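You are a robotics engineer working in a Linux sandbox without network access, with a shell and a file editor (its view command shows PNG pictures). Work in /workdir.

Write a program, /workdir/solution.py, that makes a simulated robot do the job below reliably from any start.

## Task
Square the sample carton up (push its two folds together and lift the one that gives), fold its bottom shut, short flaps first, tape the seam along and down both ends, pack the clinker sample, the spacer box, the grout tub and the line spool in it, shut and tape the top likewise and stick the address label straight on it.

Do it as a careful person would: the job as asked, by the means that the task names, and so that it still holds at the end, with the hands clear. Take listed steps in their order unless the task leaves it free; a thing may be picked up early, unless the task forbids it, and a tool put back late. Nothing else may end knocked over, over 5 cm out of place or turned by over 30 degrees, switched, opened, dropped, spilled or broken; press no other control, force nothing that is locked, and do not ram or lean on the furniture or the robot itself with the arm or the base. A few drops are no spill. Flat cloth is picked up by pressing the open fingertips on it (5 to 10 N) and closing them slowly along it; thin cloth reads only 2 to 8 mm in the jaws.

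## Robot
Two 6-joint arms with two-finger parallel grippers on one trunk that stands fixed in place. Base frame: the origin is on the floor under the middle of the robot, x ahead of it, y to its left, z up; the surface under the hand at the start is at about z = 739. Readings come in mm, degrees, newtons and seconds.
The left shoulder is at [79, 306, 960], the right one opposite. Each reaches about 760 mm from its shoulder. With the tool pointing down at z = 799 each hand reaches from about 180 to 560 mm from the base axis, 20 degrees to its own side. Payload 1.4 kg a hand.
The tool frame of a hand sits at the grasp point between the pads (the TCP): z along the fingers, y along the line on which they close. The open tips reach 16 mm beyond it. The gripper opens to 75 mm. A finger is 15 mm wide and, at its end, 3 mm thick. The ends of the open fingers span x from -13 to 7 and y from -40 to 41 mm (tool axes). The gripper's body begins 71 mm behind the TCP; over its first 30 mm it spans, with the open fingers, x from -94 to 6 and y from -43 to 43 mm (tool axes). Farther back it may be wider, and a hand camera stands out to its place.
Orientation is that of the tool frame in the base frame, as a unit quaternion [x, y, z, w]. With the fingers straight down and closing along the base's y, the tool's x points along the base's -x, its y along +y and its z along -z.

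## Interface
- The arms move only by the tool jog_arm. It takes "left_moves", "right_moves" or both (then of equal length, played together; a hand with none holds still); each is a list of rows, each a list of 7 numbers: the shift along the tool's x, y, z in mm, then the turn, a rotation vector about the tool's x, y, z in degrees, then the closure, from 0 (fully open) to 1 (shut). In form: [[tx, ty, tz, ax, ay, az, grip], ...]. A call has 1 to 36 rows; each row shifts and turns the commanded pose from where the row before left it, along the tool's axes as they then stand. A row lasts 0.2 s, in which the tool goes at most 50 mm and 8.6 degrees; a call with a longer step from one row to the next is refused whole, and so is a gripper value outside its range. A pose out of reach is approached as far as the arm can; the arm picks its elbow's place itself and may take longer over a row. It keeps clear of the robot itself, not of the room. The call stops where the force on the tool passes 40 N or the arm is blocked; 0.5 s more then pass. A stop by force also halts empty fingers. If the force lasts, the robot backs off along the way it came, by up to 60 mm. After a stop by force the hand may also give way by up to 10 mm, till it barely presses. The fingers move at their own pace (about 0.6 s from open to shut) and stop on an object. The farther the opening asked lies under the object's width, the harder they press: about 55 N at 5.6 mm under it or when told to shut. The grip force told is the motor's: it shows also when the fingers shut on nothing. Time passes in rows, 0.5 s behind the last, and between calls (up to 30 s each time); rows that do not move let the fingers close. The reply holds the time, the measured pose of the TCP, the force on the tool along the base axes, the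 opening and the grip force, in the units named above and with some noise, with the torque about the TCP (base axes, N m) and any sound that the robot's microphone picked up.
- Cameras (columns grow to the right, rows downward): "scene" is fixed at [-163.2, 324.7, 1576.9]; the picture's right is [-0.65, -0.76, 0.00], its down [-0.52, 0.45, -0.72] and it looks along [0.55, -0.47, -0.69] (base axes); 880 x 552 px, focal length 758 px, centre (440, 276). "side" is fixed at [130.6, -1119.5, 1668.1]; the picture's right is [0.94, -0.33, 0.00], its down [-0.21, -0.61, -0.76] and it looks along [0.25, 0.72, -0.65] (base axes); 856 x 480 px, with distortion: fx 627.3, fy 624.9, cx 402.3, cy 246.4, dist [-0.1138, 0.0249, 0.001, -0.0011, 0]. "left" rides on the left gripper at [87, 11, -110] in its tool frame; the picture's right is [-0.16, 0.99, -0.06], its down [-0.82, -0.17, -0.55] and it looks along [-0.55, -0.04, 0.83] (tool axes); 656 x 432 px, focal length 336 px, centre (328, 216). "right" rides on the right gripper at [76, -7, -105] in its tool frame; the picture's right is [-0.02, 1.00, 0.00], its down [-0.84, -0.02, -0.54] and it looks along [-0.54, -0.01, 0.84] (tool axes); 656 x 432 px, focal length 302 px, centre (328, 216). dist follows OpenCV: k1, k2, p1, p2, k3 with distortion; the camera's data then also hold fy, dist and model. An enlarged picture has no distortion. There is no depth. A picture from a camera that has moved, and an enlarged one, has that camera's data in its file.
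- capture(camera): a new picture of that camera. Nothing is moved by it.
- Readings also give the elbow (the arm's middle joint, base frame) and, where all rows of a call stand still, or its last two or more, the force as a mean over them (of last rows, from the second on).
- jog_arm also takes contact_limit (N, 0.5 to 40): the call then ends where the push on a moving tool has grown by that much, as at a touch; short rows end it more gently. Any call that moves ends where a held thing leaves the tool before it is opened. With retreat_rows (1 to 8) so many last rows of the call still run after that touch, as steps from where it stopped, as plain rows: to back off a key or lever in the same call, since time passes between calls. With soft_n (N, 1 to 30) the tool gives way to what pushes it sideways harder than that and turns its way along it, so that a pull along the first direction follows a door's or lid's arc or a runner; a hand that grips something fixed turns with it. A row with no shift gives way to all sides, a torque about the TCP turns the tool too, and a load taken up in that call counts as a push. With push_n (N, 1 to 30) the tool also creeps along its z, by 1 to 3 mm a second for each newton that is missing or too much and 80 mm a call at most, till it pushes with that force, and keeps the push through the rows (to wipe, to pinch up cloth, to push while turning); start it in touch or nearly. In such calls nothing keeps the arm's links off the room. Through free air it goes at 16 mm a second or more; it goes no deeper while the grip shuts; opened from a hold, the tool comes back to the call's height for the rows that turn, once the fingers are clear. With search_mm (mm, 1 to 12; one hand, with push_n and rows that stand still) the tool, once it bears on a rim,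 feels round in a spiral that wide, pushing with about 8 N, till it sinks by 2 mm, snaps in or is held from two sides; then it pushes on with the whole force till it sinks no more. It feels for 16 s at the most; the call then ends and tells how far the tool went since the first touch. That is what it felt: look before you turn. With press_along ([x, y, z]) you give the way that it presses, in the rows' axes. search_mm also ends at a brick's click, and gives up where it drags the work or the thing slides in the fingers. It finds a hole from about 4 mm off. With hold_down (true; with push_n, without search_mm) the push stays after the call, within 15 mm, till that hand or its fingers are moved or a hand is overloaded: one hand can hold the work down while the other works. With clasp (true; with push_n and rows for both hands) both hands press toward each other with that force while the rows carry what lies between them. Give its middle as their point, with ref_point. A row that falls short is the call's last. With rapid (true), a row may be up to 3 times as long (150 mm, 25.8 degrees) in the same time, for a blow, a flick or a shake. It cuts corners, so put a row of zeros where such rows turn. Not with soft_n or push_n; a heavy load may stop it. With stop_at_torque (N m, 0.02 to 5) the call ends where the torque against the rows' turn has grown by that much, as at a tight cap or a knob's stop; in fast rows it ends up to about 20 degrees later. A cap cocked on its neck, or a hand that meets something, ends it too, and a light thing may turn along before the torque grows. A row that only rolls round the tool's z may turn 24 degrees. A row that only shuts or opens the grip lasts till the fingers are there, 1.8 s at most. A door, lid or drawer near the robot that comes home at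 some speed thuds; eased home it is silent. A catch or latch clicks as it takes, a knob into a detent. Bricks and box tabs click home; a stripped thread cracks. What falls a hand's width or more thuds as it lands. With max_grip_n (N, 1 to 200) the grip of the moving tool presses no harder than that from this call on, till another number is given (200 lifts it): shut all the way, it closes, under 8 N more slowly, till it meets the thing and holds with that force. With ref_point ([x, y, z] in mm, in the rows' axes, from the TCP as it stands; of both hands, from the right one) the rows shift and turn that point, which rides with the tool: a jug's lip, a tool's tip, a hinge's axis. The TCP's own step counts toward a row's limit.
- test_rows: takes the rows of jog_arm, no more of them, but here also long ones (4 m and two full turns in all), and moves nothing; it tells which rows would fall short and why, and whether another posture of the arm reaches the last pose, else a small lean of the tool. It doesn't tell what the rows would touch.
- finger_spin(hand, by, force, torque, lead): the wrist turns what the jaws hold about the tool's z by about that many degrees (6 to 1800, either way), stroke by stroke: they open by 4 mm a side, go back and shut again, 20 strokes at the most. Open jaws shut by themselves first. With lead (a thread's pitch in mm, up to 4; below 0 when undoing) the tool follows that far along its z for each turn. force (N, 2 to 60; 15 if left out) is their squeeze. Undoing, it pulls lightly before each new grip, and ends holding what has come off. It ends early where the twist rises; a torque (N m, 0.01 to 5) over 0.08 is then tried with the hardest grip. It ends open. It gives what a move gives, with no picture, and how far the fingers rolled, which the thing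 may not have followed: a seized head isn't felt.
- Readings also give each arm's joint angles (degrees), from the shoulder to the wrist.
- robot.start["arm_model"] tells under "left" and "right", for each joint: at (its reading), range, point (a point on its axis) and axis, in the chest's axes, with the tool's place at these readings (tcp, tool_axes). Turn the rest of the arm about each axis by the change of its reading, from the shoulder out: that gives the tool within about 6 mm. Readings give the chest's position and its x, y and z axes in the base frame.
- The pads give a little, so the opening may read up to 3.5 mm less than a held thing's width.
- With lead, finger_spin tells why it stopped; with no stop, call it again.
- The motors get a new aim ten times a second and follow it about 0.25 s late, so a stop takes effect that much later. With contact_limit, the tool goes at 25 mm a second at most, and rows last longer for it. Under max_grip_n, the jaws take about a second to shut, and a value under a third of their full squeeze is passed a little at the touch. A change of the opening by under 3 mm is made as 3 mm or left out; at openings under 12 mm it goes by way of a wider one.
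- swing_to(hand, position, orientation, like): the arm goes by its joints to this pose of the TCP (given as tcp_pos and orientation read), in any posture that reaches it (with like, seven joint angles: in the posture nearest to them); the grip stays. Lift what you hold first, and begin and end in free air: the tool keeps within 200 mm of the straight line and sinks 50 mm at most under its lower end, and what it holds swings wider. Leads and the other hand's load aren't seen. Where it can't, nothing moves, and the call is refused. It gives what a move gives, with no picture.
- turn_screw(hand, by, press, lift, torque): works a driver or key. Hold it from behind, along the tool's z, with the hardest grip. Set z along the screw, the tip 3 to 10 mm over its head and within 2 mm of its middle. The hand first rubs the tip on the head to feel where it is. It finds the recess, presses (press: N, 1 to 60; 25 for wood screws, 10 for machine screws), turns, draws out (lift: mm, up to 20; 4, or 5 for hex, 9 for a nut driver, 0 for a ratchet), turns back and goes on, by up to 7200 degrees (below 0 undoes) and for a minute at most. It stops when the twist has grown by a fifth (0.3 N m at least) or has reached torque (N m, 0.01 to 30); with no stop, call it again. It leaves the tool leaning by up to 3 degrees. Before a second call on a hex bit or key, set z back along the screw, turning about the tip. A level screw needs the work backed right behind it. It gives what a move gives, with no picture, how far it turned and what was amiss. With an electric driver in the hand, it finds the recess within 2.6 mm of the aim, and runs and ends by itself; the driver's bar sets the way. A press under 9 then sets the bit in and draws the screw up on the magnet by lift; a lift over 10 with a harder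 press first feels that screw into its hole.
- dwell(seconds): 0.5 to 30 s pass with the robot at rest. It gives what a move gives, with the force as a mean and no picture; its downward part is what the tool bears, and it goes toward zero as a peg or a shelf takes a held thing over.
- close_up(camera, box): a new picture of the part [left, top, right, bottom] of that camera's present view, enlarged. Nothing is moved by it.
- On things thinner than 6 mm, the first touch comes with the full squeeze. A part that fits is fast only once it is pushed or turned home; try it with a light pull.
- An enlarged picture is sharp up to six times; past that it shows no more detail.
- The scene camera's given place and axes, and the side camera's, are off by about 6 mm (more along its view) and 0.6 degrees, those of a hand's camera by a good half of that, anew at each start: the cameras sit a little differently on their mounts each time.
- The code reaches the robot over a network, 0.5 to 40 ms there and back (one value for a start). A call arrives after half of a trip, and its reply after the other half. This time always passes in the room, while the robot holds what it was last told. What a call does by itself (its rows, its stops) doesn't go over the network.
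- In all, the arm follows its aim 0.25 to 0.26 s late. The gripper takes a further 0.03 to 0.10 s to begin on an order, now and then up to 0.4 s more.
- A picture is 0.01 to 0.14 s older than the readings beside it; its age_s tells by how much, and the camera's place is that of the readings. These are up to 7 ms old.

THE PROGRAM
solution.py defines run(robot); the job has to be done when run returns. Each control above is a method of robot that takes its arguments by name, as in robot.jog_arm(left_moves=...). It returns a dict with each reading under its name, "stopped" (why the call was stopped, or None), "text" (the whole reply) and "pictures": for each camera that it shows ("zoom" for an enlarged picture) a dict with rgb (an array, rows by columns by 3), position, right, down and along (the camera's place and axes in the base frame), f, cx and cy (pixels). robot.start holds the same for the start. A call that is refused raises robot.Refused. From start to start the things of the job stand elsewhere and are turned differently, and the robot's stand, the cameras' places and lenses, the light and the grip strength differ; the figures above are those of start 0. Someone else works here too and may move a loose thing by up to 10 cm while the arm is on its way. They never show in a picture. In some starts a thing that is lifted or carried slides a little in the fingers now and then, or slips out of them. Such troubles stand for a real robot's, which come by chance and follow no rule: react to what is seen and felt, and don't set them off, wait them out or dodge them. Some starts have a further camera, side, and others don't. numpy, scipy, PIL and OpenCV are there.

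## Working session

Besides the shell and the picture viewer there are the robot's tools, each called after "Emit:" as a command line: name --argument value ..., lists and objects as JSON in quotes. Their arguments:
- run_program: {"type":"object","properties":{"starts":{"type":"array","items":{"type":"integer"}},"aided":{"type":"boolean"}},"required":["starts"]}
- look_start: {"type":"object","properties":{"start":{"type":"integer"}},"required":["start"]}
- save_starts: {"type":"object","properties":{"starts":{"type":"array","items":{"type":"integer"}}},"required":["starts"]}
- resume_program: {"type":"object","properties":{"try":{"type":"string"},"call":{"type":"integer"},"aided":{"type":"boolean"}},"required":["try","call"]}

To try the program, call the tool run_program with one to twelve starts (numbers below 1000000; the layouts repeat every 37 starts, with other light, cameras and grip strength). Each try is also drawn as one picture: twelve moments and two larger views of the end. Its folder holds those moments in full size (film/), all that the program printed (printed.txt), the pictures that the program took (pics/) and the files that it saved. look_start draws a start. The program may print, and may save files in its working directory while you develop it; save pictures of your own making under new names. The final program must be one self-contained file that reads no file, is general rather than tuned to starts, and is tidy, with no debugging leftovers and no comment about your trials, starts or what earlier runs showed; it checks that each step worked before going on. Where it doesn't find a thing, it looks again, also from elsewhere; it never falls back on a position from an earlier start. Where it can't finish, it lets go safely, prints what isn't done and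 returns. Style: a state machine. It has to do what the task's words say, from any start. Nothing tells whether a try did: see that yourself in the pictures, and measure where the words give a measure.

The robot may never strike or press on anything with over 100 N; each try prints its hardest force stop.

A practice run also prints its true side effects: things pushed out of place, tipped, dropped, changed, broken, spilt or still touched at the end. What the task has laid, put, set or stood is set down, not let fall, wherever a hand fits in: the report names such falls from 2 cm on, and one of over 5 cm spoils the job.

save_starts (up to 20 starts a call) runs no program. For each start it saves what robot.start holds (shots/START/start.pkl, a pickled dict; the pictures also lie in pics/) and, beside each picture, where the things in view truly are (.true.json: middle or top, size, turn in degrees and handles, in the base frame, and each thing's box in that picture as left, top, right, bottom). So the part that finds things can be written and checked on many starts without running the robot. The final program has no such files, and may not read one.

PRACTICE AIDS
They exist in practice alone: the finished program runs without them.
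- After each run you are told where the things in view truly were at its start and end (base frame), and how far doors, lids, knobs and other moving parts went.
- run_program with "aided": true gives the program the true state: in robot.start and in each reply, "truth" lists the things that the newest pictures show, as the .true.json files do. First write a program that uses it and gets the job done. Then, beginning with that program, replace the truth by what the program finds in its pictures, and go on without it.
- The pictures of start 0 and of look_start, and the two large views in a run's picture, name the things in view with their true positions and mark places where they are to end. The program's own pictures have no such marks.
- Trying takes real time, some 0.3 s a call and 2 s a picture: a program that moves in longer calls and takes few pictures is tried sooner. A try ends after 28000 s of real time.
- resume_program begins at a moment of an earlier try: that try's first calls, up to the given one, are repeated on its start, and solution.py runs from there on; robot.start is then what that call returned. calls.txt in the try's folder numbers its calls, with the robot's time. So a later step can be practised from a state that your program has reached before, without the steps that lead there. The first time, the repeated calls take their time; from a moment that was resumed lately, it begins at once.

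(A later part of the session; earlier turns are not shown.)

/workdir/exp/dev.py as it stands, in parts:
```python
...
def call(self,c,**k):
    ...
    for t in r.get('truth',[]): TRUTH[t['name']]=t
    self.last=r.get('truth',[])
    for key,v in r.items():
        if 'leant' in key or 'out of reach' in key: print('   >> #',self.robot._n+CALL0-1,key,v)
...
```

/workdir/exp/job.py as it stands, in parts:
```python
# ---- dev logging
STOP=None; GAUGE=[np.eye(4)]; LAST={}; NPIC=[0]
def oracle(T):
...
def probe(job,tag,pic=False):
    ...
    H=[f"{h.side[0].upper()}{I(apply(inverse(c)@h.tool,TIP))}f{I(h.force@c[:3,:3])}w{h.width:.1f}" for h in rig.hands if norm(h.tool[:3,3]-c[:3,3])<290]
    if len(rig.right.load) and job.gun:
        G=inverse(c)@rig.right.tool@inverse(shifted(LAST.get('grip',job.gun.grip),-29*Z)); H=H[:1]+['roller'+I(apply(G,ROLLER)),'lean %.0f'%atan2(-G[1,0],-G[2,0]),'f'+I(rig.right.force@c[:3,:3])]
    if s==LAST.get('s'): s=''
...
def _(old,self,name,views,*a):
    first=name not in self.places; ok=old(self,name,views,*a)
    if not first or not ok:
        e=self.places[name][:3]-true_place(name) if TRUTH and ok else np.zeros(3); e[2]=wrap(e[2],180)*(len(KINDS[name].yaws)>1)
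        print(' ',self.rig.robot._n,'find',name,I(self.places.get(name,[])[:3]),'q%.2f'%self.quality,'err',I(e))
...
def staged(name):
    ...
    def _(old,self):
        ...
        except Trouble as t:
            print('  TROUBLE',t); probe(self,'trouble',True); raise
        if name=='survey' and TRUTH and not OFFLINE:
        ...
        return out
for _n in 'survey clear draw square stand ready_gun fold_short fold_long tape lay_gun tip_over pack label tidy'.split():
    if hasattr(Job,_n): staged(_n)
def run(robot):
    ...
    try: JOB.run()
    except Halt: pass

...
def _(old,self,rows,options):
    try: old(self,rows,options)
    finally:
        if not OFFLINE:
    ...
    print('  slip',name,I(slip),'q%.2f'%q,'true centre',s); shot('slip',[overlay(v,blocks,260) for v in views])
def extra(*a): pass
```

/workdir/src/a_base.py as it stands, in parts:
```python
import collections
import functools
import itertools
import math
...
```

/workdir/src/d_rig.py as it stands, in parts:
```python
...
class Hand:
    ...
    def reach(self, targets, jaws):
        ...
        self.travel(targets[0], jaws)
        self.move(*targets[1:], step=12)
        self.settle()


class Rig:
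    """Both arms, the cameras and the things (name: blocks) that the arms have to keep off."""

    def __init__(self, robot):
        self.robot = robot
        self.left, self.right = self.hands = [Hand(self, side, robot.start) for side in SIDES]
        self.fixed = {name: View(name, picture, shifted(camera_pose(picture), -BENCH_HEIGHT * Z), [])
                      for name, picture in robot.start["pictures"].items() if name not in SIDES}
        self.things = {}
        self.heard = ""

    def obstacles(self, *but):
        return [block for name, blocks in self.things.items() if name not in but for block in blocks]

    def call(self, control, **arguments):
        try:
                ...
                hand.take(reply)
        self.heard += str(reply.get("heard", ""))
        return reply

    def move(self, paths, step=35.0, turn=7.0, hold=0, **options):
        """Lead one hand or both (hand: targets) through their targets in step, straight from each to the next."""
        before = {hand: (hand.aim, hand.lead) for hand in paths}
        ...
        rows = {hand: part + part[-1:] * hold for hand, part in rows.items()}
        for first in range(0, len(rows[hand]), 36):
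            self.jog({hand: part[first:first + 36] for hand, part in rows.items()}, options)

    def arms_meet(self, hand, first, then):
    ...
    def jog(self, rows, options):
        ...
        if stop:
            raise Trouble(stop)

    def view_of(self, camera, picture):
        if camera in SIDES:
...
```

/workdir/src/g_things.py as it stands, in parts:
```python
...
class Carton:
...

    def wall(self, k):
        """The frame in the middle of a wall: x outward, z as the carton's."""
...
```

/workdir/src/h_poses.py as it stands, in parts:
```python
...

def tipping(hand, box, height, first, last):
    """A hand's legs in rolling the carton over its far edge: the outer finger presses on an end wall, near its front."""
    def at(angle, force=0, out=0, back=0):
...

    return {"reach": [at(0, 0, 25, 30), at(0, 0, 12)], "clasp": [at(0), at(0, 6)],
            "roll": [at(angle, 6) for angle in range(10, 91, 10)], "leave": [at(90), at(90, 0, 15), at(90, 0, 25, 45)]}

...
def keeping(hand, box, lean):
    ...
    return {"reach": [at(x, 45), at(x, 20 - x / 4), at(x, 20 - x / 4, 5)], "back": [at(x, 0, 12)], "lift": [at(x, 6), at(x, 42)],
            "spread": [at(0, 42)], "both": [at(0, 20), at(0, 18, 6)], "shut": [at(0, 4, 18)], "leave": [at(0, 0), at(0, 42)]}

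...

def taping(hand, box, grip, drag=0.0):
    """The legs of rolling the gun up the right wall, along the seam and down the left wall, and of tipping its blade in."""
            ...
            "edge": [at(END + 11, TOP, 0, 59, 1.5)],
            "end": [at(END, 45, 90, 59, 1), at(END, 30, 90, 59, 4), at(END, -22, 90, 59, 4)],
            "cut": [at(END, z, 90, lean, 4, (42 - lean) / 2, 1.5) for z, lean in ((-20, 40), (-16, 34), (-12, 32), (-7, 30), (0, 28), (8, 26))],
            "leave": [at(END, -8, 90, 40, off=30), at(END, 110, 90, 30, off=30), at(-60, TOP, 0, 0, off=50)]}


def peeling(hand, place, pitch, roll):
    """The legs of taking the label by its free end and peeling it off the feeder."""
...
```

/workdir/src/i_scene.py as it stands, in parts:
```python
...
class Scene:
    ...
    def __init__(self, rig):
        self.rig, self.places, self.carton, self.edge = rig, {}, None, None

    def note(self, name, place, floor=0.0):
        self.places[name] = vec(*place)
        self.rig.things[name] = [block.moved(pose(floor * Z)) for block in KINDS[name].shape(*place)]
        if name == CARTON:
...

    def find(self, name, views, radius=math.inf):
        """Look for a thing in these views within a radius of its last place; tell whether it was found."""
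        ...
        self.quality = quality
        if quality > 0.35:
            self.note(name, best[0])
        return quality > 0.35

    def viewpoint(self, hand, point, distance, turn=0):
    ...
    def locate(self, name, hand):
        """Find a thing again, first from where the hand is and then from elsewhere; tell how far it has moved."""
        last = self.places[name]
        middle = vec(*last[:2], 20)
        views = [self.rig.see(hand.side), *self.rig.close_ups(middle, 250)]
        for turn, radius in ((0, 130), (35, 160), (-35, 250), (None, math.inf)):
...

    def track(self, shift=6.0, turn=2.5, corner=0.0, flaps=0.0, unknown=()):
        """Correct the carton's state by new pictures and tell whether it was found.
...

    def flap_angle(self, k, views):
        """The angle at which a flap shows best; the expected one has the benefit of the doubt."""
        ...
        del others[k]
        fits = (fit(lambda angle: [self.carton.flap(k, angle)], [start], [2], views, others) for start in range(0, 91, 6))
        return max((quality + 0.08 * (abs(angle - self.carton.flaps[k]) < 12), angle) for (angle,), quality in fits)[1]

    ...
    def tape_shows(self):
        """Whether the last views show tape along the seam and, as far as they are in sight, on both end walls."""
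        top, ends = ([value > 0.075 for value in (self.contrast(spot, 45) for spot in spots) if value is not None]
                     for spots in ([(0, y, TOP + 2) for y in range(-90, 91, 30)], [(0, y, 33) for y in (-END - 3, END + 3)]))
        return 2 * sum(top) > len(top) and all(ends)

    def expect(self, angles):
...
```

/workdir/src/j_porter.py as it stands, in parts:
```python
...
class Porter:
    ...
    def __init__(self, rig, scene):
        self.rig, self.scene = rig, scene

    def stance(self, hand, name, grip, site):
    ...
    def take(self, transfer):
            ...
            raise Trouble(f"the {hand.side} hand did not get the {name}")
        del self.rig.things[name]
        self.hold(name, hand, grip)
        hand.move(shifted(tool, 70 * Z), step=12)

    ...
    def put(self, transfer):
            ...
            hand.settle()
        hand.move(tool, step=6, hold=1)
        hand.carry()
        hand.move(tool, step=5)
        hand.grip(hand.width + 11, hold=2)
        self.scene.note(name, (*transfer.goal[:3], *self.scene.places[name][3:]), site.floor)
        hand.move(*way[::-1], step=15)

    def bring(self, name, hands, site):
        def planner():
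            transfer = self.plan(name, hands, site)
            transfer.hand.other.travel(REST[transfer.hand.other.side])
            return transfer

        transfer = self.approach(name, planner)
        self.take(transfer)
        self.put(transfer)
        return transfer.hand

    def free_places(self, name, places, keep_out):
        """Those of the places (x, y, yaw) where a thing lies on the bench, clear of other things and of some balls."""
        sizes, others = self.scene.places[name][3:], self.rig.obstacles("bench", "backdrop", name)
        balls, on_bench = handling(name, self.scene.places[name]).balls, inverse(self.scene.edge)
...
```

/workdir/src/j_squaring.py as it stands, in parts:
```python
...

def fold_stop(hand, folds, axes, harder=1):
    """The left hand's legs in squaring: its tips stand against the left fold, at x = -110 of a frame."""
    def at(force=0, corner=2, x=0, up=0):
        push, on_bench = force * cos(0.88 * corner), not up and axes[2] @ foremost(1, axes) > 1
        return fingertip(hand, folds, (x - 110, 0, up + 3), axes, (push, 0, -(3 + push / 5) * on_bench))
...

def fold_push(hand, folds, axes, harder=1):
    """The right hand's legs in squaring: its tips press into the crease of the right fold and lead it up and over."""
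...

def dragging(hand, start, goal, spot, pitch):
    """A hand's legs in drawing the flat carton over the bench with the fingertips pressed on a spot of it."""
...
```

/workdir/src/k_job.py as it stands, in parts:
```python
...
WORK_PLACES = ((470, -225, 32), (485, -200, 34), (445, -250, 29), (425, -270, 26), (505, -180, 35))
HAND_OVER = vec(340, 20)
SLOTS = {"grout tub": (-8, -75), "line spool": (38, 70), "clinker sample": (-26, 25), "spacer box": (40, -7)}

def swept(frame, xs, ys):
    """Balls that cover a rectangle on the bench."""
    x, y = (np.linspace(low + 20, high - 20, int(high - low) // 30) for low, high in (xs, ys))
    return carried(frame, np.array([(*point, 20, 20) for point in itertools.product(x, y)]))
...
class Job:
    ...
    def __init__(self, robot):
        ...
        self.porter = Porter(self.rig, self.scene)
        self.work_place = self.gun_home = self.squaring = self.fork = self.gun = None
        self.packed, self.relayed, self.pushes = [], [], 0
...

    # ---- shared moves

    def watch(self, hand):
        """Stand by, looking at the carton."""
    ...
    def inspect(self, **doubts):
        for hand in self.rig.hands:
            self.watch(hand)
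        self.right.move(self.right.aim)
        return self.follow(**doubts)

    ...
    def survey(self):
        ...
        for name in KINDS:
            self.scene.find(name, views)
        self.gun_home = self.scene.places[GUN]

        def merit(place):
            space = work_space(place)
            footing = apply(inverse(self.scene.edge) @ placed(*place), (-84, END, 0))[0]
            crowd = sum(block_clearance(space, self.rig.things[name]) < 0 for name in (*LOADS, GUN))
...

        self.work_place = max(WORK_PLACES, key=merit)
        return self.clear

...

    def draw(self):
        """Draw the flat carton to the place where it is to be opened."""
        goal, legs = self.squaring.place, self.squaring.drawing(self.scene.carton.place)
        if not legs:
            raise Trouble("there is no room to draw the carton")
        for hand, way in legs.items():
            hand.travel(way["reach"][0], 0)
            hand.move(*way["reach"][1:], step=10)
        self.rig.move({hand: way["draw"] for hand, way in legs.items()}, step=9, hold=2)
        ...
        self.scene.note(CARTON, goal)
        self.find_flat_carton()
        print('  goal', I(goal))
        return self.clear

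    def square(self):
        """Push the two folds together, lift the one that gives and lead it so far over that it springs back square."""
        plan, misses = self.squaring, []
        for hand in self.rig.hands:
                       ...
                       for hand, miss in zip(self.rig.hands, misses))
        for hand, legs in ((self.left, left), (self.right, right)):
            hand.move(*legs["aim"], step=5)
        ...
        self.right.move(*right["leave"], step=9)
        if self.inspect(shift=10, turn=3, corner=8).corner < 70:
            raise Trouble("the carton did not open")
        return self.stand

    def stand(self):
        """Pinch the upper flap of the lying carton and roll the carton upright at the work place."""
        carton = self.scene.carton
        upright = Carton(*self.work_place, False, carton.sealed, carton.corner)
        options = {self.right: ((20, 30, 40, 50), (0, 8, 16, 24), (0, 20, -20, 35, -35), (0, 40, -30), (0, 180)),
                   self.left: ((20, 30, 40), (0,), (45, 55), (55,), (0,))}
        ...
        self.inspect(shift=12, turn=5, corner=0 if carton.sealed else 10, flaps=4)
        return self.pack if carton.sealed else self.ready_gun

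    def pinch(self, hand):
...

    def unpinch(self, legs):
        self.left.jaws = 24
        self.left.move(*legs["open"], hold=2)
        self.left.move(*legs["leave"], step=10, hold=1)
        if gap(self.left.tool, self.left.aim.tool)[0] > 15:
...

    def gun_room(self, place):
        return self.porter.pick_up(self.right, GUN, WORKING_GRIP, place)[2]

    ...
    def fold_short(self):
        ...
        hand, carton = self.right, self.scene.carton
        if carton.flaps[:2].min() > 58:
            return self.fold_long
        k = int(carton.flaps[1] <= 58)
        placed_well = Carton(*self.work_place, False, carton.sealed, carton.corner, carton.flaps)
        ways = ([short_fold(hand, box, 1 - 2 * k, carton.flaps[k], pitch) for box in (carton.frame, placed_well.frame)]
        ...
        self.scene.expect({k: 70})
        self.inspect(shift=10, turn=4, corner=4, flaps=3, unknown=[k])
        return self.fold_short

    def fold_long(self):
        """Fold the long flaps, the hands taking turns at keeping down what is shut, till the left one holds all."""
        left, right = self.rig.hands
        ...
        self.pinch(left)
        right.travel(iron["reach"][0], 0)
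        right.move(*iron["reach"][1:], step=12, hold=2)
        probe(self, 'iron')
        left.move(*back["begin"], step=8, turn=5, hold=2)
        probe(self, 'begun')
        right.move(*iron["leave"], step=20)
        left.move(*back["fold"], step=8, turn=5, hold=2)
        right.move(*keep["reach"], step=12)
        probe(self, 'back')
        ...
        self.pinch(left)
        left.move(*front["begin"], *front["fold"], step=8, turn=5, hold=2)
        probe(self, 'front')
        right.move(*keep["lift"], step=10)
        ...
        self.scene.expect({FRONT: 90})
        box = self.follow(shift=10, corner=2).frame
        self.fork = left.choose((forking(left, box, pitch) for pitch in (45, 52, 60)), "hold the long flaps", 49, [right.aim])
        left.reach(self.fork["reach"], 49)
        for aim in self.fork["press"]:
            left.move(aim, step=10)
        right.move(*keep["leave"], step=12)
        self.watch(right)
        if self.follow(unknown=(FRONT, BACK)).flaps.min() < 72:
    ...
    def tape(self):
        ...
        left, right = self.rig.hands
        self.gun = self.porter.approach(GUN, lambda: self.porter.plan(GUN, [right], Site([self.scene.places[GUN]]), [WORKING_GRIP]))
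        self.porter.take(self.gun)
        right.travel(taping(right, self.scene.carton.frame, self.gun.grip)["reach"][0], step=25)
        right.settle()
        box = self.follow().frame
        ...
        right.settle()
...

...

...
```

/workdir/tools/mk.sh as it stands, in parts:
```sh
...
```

```bash
cd /workdir && cat > tmp/e.py <<'E'
exec(open('tools/ed.py').read())
# ---- rig
sub('d_','''        self.things = {}
        self.heard = ""
''','''        self.things = {}
''')
sub('d_','''        self.heard += str(reply.get("heard", ""))
''','')
sub('d_','''through their targets in step, straight from each to the next."""''','''straight from target to target, in step; tell what was heard."""''')
sub('d_','''        for first in range(0, len(rows[hand]), 36):
            self.jog({hand: part[first:first + 36] for hand, part in rows.items()}, options)
''','''        return "".join(self.jog({hand: part[first:first + 36] for hand, part in rows.items()}, options)
                       for first in range(0, len(rows[hand]), 36))
''')
sub('d_','''            raise Trouble(stop)
''','''            raise Trouble(stop)
        return str(reply.get("heard", ""))
''')
sub('d_','''        self.move(*targets[1:], step=12)
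        self.settle()
''','''        self.move(*targets[1:], step=12)
        self.settle()

    def leave(self, targets, step=12):
        """Draw back from the carton, and make sure that it does not come along."""
        self.move(*targets, step=step, hold=1)
        if gap(self.tool, self.aim.tool)[0] > 14:
            raise Trouble(f"the {self.side} hand is caught")

    def back_off(self):
        """Stop pressing, let go of a flap and draw back into free air."""
        self.move(self.tool, step=10)
        if self.jaws == 0 and self.width > 1.2 and not len(self.load):
            self.grip(24, hold=2)
        ways = [shifted(self.aim.tool, up * Z - back * self.aim.tool[:3, 2])
                for back, up in ((60, 20), (45, 45), (0, 70), (60, 0), (25, 10), (0, 25))]
        if self.clearance(self.joints) < 25:
            self.move(choose(ways, lambda way: self.margin([way]), "draw back", least=-60), step=10)
''')
# ---- squaring
sub('j_s','def fold_stop(hand, folds, axes, harder=1):','def fold_stop(hand, folds, axes, harder=1, start=2):')
sub('j_s','force * cos(0.88 * corner), not','force * cos(0.88 * max(corner, start)), not')
sub('j_s','def fold_push(hand, folds, axes, harder=1):','def fold_push(hand, folds, axes, harder=1, start=2):')
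between('j_s','''    def at(force=0, corner=2, x=0, up=0):
        slope''','def dragging','''    def at(force=0, corner=start, out=0, up=0):
        corner = max(corner, start * (out <= 0))
        slope = min(0.88 * corner, 84)
        point = (110 + (160 + out) * cos(corner), 0, up + 3 + (160 + out) * sin(corner))
        return fingertip(hand, folds, point, axes, -force * vec(cos(slope), 0, sin(slope)))

    return {"reach": [at(0, 2, 14, 70), at(0, 2, 14, 8), fingertip(hand, folds, (284, 0, 0), axes, -3 * Z)],
            "aim": [at(0, corner, 14, -0.5) for corner in np.linspace(2, start, 1 + int(start // 8))],
            "open": [at(harder * force, corner, -2) for force, corner in OPENING],
            "undo": [at(8, 22), at(8), at(), at(out=14, up=8), at(out=14, up=70)],
            "rise": [at(*stage) for stage in RISING],
            "over": [at(12, 100), at(8, 110), at(5, 122), at(4, 136)],
            "leave": [at(2, 122), at(1, 108), at(0, 94), at(0, 90, 0, 40)]}


''')
sub('j_s','''harder=1):
        return self.ways[hand](hand, self.folds @ pose(offset), self.axes[hand], harder)''','''harder=1, start=2):
        return self.ways[hand](hand, self.folds @ pose(offset), self.axes[hand], harder, start)''')
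# ---- scene
sub('i_','''        self.rig, self.places, self.carton, self.edge = rig, {}, None, None
''','''        self.rig, self.places, self.floors, self.views = rig, {}, {}, []
        self.carton = self.edge = None
''')
sub('i_','''        self.places[name] = vec(*place)
''','''        self.places[name], self.floors[name] = vec(*place), floor
''')
sub('i_','''    def find(self, name, views, radius=math.inf):''','''    def find(self, name, views, radius=math.inf, least=0.35):''')
sub('i_','''        if quality > 0.35:
            self.note(name, best[0])
        return quality > 0.35
''','''        if quality > least:
            self.note(name, best[0])
        return quality > least

    def review(self, names):
        """Note which of these things new pictures plainly show elsewhere; tell whether there are any."""
        views, moved = self.glance(vec(450, -170, 20), 400), False
        for name in names:
            last, carton = self.places[name], self.carton
            if self.find(name, views, 130, 0.42) and norm(self.places[name][:2] - last[:2]) > 9:
                moved = True
            else:
                self.note(name, last)
                self.carton = carton
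        return moved
''')
sub('i_','''        last = self.places[name]
        middle = vec(*last[:2], 20)
''','''        last = self.places.get(name, vec(460, 300 * hand.way - 100))
        middle = vec(*last[:2], 20)
''')
between('i_','    def track(','    def flap_angle','''    def track(self, shift=6.0, turn=2.5, corner=0.0, flaps=0.0, unknown=(), rivals=()):
        """Correct the carton's state by new pictures and tell whether it was found.

        The numbers tell how unsure each part of the state is; unknown flaps may stand at any angle;
        rivals are quite other states that it may be in.
        """
        self.views = self.glance(self.carton.frame[:3, 3], 260)
        spread = vec(shift, shift, turn, corner, flaps, flaps, flaps, flaps)
        cartons = [self.carton, *rivals]
        carton, quality = self.best_fit(cartons, spread)
        if quality < 0.38:
            offsets = itertools.product(range(-120, 121, 48), range(-120, 121, 48), (0, -20, 20))
            starts = (start.moved(start.place + offset) for offset, start in itertools.product(offsets, cartons))
            carton, quality = self.best_fit([carton, self.best_fit(starts, (16, 16, 8, 0, 0, 0, 0, 0))[0]], spread)
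        self.quality = quality
        if quality > 0.28:
            self.note_carton(carton)
            for k in unknown:
                self.expect({k: self.flap_angle(k)})
        return quality > 0.28

    def best_fit(self, cartons, spread):
        """Of some guesses at the carton, the one that can be fitted best to the last views, fitted, and how well."""
        others = self.rig.obstacles("bench", "backdrop", CARTON)

        def fitted(old):
            def carton_at(x, y, yaw, corner, *flaps):
                return Carton(x, y, yaw, old.lying, old.sealed, corner, flaps)

            state, quality = fit(lambda *state: carton_at(*state).blocks(), (*old.place, old.corner, *old.flaps), spread, self.views, others)
            return carton_at(*state), quality

        return max(map(fitted, cartons), key=lambda result: result[1])

''')
sub('i_','def flap_angle(self, k, views):','def flap_angle(self, k):')
sub('i_','[start], [2], views, others)','[start], [2], self.views, others)')
sub('i_','''        self.rig, self.places, self.floors, self.views = rig, {}, {}, []''','''        self.rig, self.places, self.views = rig, {}, []''')
sub('i_','''        self.places[name], self.floors[name] = vec(*place), floor
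''','''        self.places[name] = vec(*place)
''')
sub('g_','''    def wall(self, k):''','''    def moved(self, place):
        return Carton(*place, self.lying, self.sealed, self.corner, self.flaps)

    def wall(self, k):''')
# ---- porter
sub('j_p','''        self.rig, self.scene = rig, scene
''','''        self.rig, self.scene, self.under_way = rig, scene, None
''')
sub('j_p','''        del self.rig.things[name]
''','''        del self.rig.things[name]
        self.under_way = transfer
''')
sub('j_p','''        hand.move(tool, step=6, hold=1)
        hand.carry()
''','''        hand.move(tool, step=6, hold=1)
        if hand.tool[2, 3] > tool[2, 3] + 16:
            raise Trouble(f"something is in the way of the {name}")
        hand.carry()
''')
sub('j_p','''        self.scene.note(name, (*transfer.goal[:3], *self.scene.places[name][3:]), site.floor)
        hand.move(*way[::-1], step=15)
''','''        self.scene.note(name, (*transfer.goal[:3], *self.scene.places[name][3:]), site.floor)
        self.under_way = None
        hand.move(*way[::-1], step=15)

    def break_off(self):
        """Put a thing that is under way back where it lay, or look for it if it has slipped out."""
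        transfer = self.under_way
        name, hand, place = transfer.name, transfer.hand, self.scene.places[transfer.name]
        if hand.width > 8:
            self.put(transfer._replace(put=transfer.take, goal=place, site=Site([place])))
            return
        self.under_way = None
        hand.carry()
        below = hand.tool @ inverse(transfer.grip)
        self.scene.note(name, (*below[:2, 3], heading(below[:, 0]), *place[3:]))
        self.scene.locate(name, hand)
''')
# ---- poses
sub('h_','''at(END, 30, 90, 59, 4), at(END, -22, 90, 59, 4)],
            "cut": [at(END, z, 90, lean, 4, (42 - lean) / 2, 1.5) for z, lean in ((-20, 40), (-16, 34), (-12, 32), (-7, 30), (0, 28), (8, 26))],
            "leave": [at(END, -8, 90, 40, off=30), at(END, 110, 90, 30, off=30),''','''at(END, 36, 90, 59, 3.5), at(END, 2, 90, 55, 3.5)],
            "cut": [at(END, z, 90, lean, 3.5, max(0, 42 - lean) / 2)
                    for z, lean in ((-6, 48), (-12, 41), (-16, 37), (-8, 35), (-2, 32), (4, 29), (12, 27))],
            "leave": [at(END, -2, 90, 40, off=24), at(END, 110, 90, 30, off=24),''')
between('h_','def peeling',None,'''def peeling(hand, place, pitch, twist):
    """The legs of taking the label by its free end and peeling it off the feeder; twist turns the tool against the label."""
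    def at(x, z):
        return on(hand, placed(*place, 75), (x, 0, z), pointing(0, pitch) @ twist)

    return {"reach": [at(-88, 22), at(-70, 8), at(-44, 0)], "peel": [at(-42, 15), at(-35, 40), at(-20, 70), at(-10, 100), at(-10, 140)]}


def laying(hand, box, x, pitch, twist):
    """The legs of laying the label beside the seam, far end first, and of drawing the fingers out from under it."""
    def at(y, height):
        return on(hand, box, (x, y, TOP + height), pointing(-90, pitch) @ twist)

    return {"reach": [at(44, 100)], "lay": [at(44 - height ** 2 / 220, height) for height in (55, 40, 25, 12, 5)],
            "open": [at(44, 9)], "leave": [at(100, 9), at(150, 45)]}
''')
E
python3 tmp/e.py; cat > tmp/e.py <<'E'
exec(open('tools/ed.py').read())
sub('k_','''

def swept''','''STEPS = ("find the things", "square the carton up", "shut and tape the bottom", *(f"pack the {name}" for name in SLOTS),
         "shut and tape the top", "stick the label on", "put the tape gun back")


def swept''')
between('k_','''        self.work_place = self.gun_home''','    # ---- shared moves','''        self.work_place = self.gun_home = self.squaring = self.fork = None
        self.to_do, self.rivals, self.pushes = list(STEPS), [], itertools.cycle(PUSHES)

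    def run(self):
        state, visits, setbacks = self.survey, collections.Counter(), collections.Counter()
        while self.to_do and setbacks[self.to_do[0]] < 5 and visits[self.to_do[0], state] < 14:
            visits[self.to_do[0], state] += 1
            try:
                state = state()
            except Trouble as trouble:
                print(f"Trouble in trying to {self.to_do[0]}: {trouble}")
                setbacks[self.to_do[0]] += 1
                state = self.recover
        for move in (self.let_go, *(functools.partial(hand.travel, REST[hand.side]) for hand in self.rig.hands)):
            with contextlib.suppress(Trouble):
                move()
        print("Not done: " + "; ".join(self.to_do) if self.to_do else "The carton is packed, taped and labelled.")

    def step_done(self):
        del self.to_do[0]
        return self.decide

    def decide(self):
        """Choose the state that suits the carton and the next step."""
        carton, step = self.scene.carton, self.to_do[0]
        if step == "square the carton up":
            return self.clear if carton.corner < 72 else self.step_done()
        if carton.lying:
            return self.stand
        if step == "shut and tape the bottom":
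            return self.ready_gun
        if not carton.sealed:
            return self.tip_over
        return {"shut and tape the top": self.fold_short, "stick the label on": self.label,
                "put the tape gun back": self.tidy}.get(step, self.pack)

    def recover(self):
        """Free the hands and see how things stand."""
        self.let_go()
        if self.to_do[0] == "find the things":
            return self.survey
        carton = self.inspect(shift=14, turn=6, corner=8 * (not self.scene.carton.sealed), flaps=3, rivals=self.rivals)
        self.rivals = []
        if carton.corner < 8:
            self.scene.note(CARTON, carton.place)
            self.find_flat_carton()
        if carton.lying:
            return self.decide
        if self.to_do[0].startswith("shut"):
            self.scene.read_flaps()
        return self.realign if self.astray() else self.decide

''')
sub('a_','import collections\n','import collections\nimport contextlib\n')
sub('k_','''    def watch(self, hand):''','''    def let_go(self):
        for hand in self.rig.hands[::-1]:
            hand.back_off()
        if self.porter.under_way:
            self.porter.break_off()

    def astray(self):
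        miss = self.scene.carton.place - self.work_place
        return norm(miss[:2]) > 14 or abs(miss[2]) > 3

    def watch(self, hand):''')
sub('k_','''            self.scene.find(name, views)
        self.gun_home''','''            self.scene.find(name, views)
        for name in (CARTON, GUN, FEEDER, *LOADS):
            if name not in self.rig.things:
                self.scene.locate(name, self.right if name in (CARTON, GUN) else self.left)
        self.scene.review((CARTON, GUN, *LOADS))
        self.gun_home''')
sub('k_','''key=merit)
        return self.clear''','''key=merit)
        return self.step_done()''')
sub('k_','''        if not legs:
            raise Trouble("there is no room to draw the carton")
        for hand, way in legs.items():
            hand.travel(way["reach"][0], 0)
            hand.move''','''        if not legs or self.scene.carton.corner > 20:
            raise Trouble("there is no room to draw the carton")
        if not self.arrive(legs):
            return self.clear
        for hand, way in legs.items():
            hand.move''')
sub('k_','''    def draw(self):''','''    def arrive(self, legs):
        """Bring hands (hand: legs) over the flat carton; tell whether it and the things round it still lie as they did."""
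        for hand, way in legs.items():
            hand.travel(way["reach"][0], 0)
        moved = self.scene.carton.corner < 8 and self.scene.review((CARTON, GUN, *LOADS))
        if moved:
            self.find_flat_carton()
        return not moved

    def draw(self):''')
between('k_','''        plan, misses = self.squaring, []''','''        for hand, legs in ((self.left''','''        plan, start, misses = self.squaring, self.scene.carton.corner, []
        if not self.arrive({hand: plan.legs(hand) for hand in self.rig.hands}):
            return self.clear
        for hand in self.rig.hands:
            _, near, on_bench = plan.legs(hand)["reach"]
            hand.move(near, step=15)
            hand.settle()
            hand.move(on_bench.tool, on_bench, step=5, hold=2)
            misses.append((hand.tool - on_bench.tool)[:3, 3] @ plan.folds[:3, :3])
        higher, harder = next(self.pushes) if start < 8 else (1, 0.6)
        left, right = (plan.legs(hand, (misses[0][0], 0, miss[2] + higher * (hand is self.right)), harder, start)
                       for hand, miss in zip(self.rig.hands, misses))
        self.rivals = [plan.carton(corner) for corner in range(2, 93, 15)]
''')
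sub('k_','''            self.find_flat_carton()
            return self.clear
        self.rig.move({self.left: left["rise"]''','''            raise Trouble("neither fold gave")
        self.rig.move({self.left: left["rise"]''')
sub('k_','''corner=8).corner < 70:
            raise Trouble("the carton did not open")
        return self.stand
''','''corner=8).corner < 72:
            raise Trouble("the carton did not open")
        return self.step_done()
''')
sub('k_','''        carton = self.scene.carton
        upright = Carton(*self.work_place, False, carton.sealed, carton.corner)
''','''        carton, space = self.scene.carton, work_space(self.work_place)
        self.scene.review(LOADS)
        for name in set(self.in_the_way(space)) - {GUN}:
            self.park(name, space)
        upright = Carton(*self.work_place, False, carton.sealed, carton.corner)
        self.rivals = [carton, upright]
''')
sub('k_','''        return self.pack if carton.sealed else self.ready_gun
''','''        self.rivals = []
        return self.decide

    def realign(self):
        """Clasp the upright carton by its end walls and slide it back to the work place."""
        carton, legs = self.scene.carton, {}
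        goal = carton.moved(self.work_place)
        for hand in self.rig.hands:
            legs[hand] = hand.choose((sliding(hand, carton.frame, goal.frame, lean, 1.2 if carton.sealed else 0.4)
                                      for lean in (65, 80, 50, 35)), "slide the carton", 75)
            hand.reach(legs[hand]["reach"], 75)
        for leg in ("slide", "leave"):
            self.rig.move({hand: way[leg] for hand, way in legs.items()}, step=9, turn=4, hold=2)
        self.scene.note_carton(goal)
        self.inspect(shift=10, turn=4)
        return self.decide
''')
sub('h_','''def tipping(hand, box, height, first, last):''','''def clasping(hand, box, point, lean, force=0, back=0, pull=0):
    """The aim at which the open hand sits astride a front corner, its outer finger pressing on a point of the end wall."""
    axes = rot(-lean * Y) @ pointing(-90 * hand.way, 27, -90 * hand.way)
    return touching(hand, apply(box, point + back * rot(-lean * Y)[:, 2]), box[:3, :3] @ axes,
                    force * (0.1 * Z - hand.way * box[:3, 1]) + pull, TIP + 37.5 * hand.way * np.sign(axes[1, 1]) * Y)


def sliding(hand, start, goal, lean, drag):
    """A hand's legs in sliding the clasped carton from one frame to another."""
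    def at(box, force=0, out=0, back=0, pull=0):
        return clasping(hand, box, vec(-66, hand.way * (END + out), 25), lean, force, back, pull)

    way = (at(goal).tool - at(start).tool)[:3, 3]
    return {"reach": [at(start, 0, 25, 30), at(start, 0, 12)],
            "slide": [at(start), *(at(blend(start, goal, share), 6, pull=drag * way / max(norm(way), 8)) for share in (0, 0.5, 1))],
            "leave": [at(goal), at(goal, 0, 15), at(goal, 0, 25, 45)]}


def tipping(hand, box, height, first, last):''')
between('h_','''    """A hand's legs in rolling the carton over its far edge''','''
    return {"reach": [at(0, 0, 25, 30)''','''    """A hand's legs in rolling the clasped carton over its far edge, leaning first by one angle and at last by another."""
    def at(angle, force=0, out=0, back=0):
        slide = np.interp(angle, (0, 40, 70, 90), (0, 117 + 0.8 * height, 117 + 0.8 * height, 210))
        point = apply(about((84, 0, -130.5), angle * Y), (-66, hand.way * (END + out), height)) - slide * X
        return clasping(hand, box, point, max(first - angle, last), force, back)
''')
between('k_','''        self.left.move(*legs["leave"], step=10, hold=1)''','''
    def gun_room''','''        self.left.leave(legs["leave"], 10)
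''')
sub('k_','''        placed_well = Carton(*self.work_place, False, carton.sealed, carton.corner, carton.flaps)''','''        placed_well = carton.moved(self.work_place)''')
sub('k_','''unknown=[k])
        return self.fold_short''','''unknown=[k])
        return self.realign if k == LEFT and self.astray() else self.fold_short''')
sub('k_','''        if carton.flaps[:2].min() > 58:
            return self.fold_long''','''        if carton.flaps[:2].min() > 58:
            return self.hold_shut if carton.flaps.min() > 72 else self.fold_long''')
sub('k_','''        right.travel(iron["reach"][0], 0)
        right.move(*iron["reach"][1:], step=12, hold=2)
        probe(self, 'iron')
        left.move(*back["begin"], step=8, turn=5, hold=2)
        probe(self, 'begun')
        right.move(*iron["leave"], step=20)
''','''        right.travel(iron["reach"][0], 0)
        if carton.flaps[2:].max() < 22:
            right.move(*iron["reach"][1:], step=12, hold=2)
            probe(self, 'iron')
            left.move(*back["begin"], step=8, turn=5, hold=2)
            right.move(*iron["leave"], step=20)
''')
sub('k_','''        left.move(*back["fold"], step=8, turn=5, hold=2)
''','''        self.bend(back["fold"])
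''')
sub('k_','''        left.move(*front["begin"], *front["fold"], step=8, turn=5, hold=2)
''','''        self.bend(front["begin"])
        self.bend(front["fold"])
''')
sub('k_','''left.move(*back["begin"], step=8, turn=5, hold=2)''','''self.bend(back["begin"])''')
sub('k_','''    def unpinch(''','''    def bend(self, targets):
        self.left.move(*targets, step=8, turn=5, hold=2)
        if not 1.2 < self.left.width < 8 or gap(self.left.tool, self.left.aim.tool)[0] > 20:
            raise Trouble("the flap does not follow the left hand")

    def unpinch(''')
sub('k_','''the hands taking turns at keeping down what is shut, till the left one holds all.''','''with the left hand while the right one keeps down what is shut.''')
sub('k_','long flaps, with','long flaps with')
sub('k_','''        self.fork = left.choose((forking(left, box, pitch) for pitch in (45, 52, 60)), "hold the long flaps", 49, [right.aim])
''','''        return self.hold_shut

    def hold_shut(self):
        """Take both long flaps over with the left hand, so that the right one is free for the gun."""
        left, right = self.rig.hands
        box = self.follow(shift=10, corner=2).frame
        self.fork = left.choose((forking(left, box, pitch) for pitch in (45, 52, 60)), "hold the long flaps", 49, [right.aim])
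''')
sub('k_','''        box = self.follow(shift=10, corner=2).frame
        return''','''        return''')
sub('k_','''        right.move(*keep["leave"], step=12)
''','''        right.leave([right.aim.tool, shifted(right.aim.tool, 15 * Z)])
''')
sub('h_',''' "leave": [at(0, 0), at(0, 42)]}''','''}''')
sub('h_','''[at(0, 4, 18)],}''','''[at(0, 4, 18)]}''')
between('k_','''        self.gun = self.porter.approach''','''    def tip_over''','''        gun = self.porter.approach(GUN, lambda: self.porter.plan(GUN, [right], Site([self.scene.places[GUN]]), [WORKING_GRIP]))
        self.porter.take(gun)
        right.travel(taping(right, self.scene.carton.frame, gun.grip)["reach"][0], step=25)
        right.settle()
        box, grip = self.follow().frame, self.porter.true_grip(gun)
        legs = taping(right, box, grip)
        holds = (pressing(left, box, (64, y), pointing(yaw, pitch, roll), 16)
                 for pitch, y, yaw, roll in itertools.product((68, 58), (95, 70), (-122, -135), (-70, -90, -120)))
        hold = left.choose(holds, "hold the carton for taping", 0, [aim for leg in list(legs)[3:] for aim in legs[leg]])
        right.move(*legs["reach"], step=15)
        right.settle()
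        right.move(*legs["stick"], step=8, hold=5)
        probe(self, 'stick')
        if "rip" not in right.move(*legs["begin"], step=6, turn=4):
            raise Trouble("the tape did not take")
        left.leave(self.fork["leave"])
        left.reach(hold["reach"], 0)
        for aim in hold["press"]:
            left.move(aim, step=10)
        right.move(*legs["along"], step=7, turn=4)
        self.tape_end(box, grip)
        right.move(*legs["leave"], step=15)
        left.leave(hold["leave"])
        left.travel(REST["left"])
        self.porter.put(gun)
        self.inspect()
        if not all(self.scene.tape_shows()):
            raise Trouble("the tape does not lie along the seam and down both ends")
        return self.step_done()

    def tape_end(self, box, grip):
        """Roll over the left edge and down the wall, pulling harder where the gun stays behind, and cut the tape."""
        hand, roller, drag = self.right, apply(inverse(grip), ROLLER + 29 * Z), 0.4
        for leg, way in (("edge", box[:3, 1]), ("end", -Z)):
            hand.move(*taping(hand, box, grip, drag)[leg], step=7, turn=4, hold=1)
            for _ in range(3):
                distance, force = hand.lag(roller, way)
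                probe(self, '%s lag %.0f' % (leg, distance))
                if distance < 4:
                    break
                drag = min(drag + force, 8)
                hand.move(taping(hand, box, grip, drag)[leg][-1], step=7, turn=4, hold=1)
        for aim in taping(hand, box, grip, drag)["cut"]:
            heard = hand.move(aim, step=8, turn=3, hold=1)
            probe(self, 'cut')
            if "snap" in heard:
                break

''')
sub('h_','def taping(hand, box, grip, drag=0.0):','def taping(hand, box, grip, drag=0.4):')
sub('i_','''        return 2 * sum(top) > len(top) and all(ends)
''','''        return 2 * sum(top) > len(top), all(ends)

    def read_flaps(self):
        """Take the angles of all flaps from the last views; what lies under a folded flap or under tape is shut."""
        self.expect(dict.fromkeys(range(4), 90))
        if not self.tape_shows()[0]:
            self.expect({k: self.flap_angle(k, 0) for k in (FRONT, BACK)})
        if self.carton.flaps[2:].max() < 22:
            self.expect({k: self.flap_angle(k, 0) for k in (LEFT, RIGHT)})
''')
sub('i_','def flap_angle(self, k):','def flap_angle(self, k, benefit=0.08):')
sub('i_','quality + 0.08 * (abs','quality + benefit * (abs')
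sub('i_','''along the seam and, as far as they are in sight, on both end walls.''','''along the seam, and whether on the end walls, as far as these are in sight.''')
sub('k_','''        for leg in ("clasp", "roll", "leave"):''','''        lying = Carton(*apply(carton.frame, 4 * X)[:2], carton.place[2], True, True, carton.corner)
        self.rivals = [carton, lying]
        for leg in ("clasp", "roll", "leave"):''')
sub('k_','''        middle = apply(carton.frame, (4, 0, 0))
        self.scene.note_carton(Carton(*middle[:2], carton.place[2], True, True, carton.corner))
''','''        self.scene.note_carton(lying)
''')
between('k_','''        name = next((name for name in SLOTS''','''    def label''','''        name, carton = self.to_do[0].removeprefix("pack the "), self.scene.carton
        slot = carton.frame[:3, :2] @ SLOTS[name]
        site = Site([carton.place + slot + 90 * Z], 8.0, (200 * Z - slot / 3, 120 * Z, 48 * Z), 2.0, 6.0)
        if self.porter.plan(name, self.rig.hands[::-1], site).margin < -2:
            self.park(name, work_space(carton.place))
        self.porter.bring(name, self.rig.hands[::-1], site)
        self.scene.track()
        return self.step_done()

''')
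between('k_','''        ways = ((peeling''','''        left.reach(peel''','''        box = self.scene.carton.frame
        twists = [rot(roll * Z) @ rot(aside * Y) for aside in (0, -20, 20, -40, 40) for roll in (-90, 90)]
        ways = ((peeling(left, self.scene.places[FEEDER], pitch, twist), twist) for twist in twists for pitch in (72, 80, 64, 56))
        peel, twist = choose(ways, lambda way: min(left.margin(whole(way[0]), blocks, 26), left.margin(
            whole(laying(left, box, -LABEL, 64, way[1])), self.rig.obstacles("backdrop", CARTON), 0)), "take the label", 10)
''')
sub('k_','(laying(left, box, pitch, roll) for','(laying(left, box, -LABEL, pitch, twist) for')
sub('k_','(0, -20), axes','(-LABEL, -20), axes',0)
sub('k_','(0, y), axes, 6','(-LABEL, y), axes, 6')
sub('k_','HAND_OVER = ','LABEL = 37.0\nHAND_OVER = ')
sub('k_','''        self.inspect()
        return self.tidy''','''        self.inspect()
        return self.step_done()''')
sub('k_','''            for hand in self.rig.hands:
                hand.travel(REST[hand.side])
            return None
''','''            return self.step_done()
''')
sub('k_','lay and take the hands away.','lay.')
# ---- dev harness
sub('exp/dev.py',"    self.last=r.get('truth',[])\n","    self.last=r.get('truth',[]); self.heard=getattr(self,'heard','')+str(r.get('heard','')).replace('rip','r').replace(', ','')\n")
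sub('exp/job.py',"len(rig.right.load) and job.gun:","job.porter.under_way and job.porter.under_way.name==GUN:")
sub('exp/job.py',"job.gun.grip","WORKING_GRIP")
sub('exp/job.py',"    try: old(self,rows,options)\n","    try: return old(self,rows,options)\n")
sub('exp/job.py',"'survey clear","'recover realign hold_shut survey clear")
sub('exp/job.py',"print('  TROUBLE',t); probe(self,'trouble',True); raise","import traceback; print('  at','>'.join(f.name for f in traceback.extract_tb(t.__traceback__) if f.name not in('run','_','<lambda>','move','<genexpr>')))\n            if OFFLINE or STRICT: print(t); raise Halt(t)\n            if self.scene.carton: probe(self,'trouble',True)\n            raise")
sub('exp/job.py',"STOP=None;","STOP=None; STRICT=False;")
sub('exp/job.py',"    except Halt: pass","    except Halt as h:\n        if OFFLINE and h.args: raise h.args[0]")
sub('exp/job.py',"    if not first or not ok:\n","    if (not first or not ok) and not(len(a)>1 and (not ok or norm(self.places[name][:2]-was[:2])<9)):\n")
sub('exp/job.py',"first=name not in self.places;","first=name not in self.places; was=self.places.get(name);")
sub('exp/job.py',"def extra(*a): pass\n",'''@wrap_method(Scene,'tape_shows')
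def _(old,self):
    if OFFLINE: return True,True
    f=lambda c:'-' if c is None else str(min(9,int(c*40)))
    print('  tape',*(''.join(f(self.contrast((0,y,z),45)) for z in range(45,-20,-5)) for y in (END+3,-END-3)),old(self)); return old(self)
''')
E
python3 tmp/e.py; tools/mk.sh && timeout 280 python3 tools/dry.py 23 2 | tail -3
```

```text
built
23 n116 8s W1 sq 0/35/0 0/16/0 R:gun R:gun FAIL fold_long>bend: the flap does not follow the left hand
2 n107 15s W0 (-19 7 -16) L:spo sq 0/35/0 0/16/-36 FAIL fold_long>bend: the flap does not follow the left hand
```

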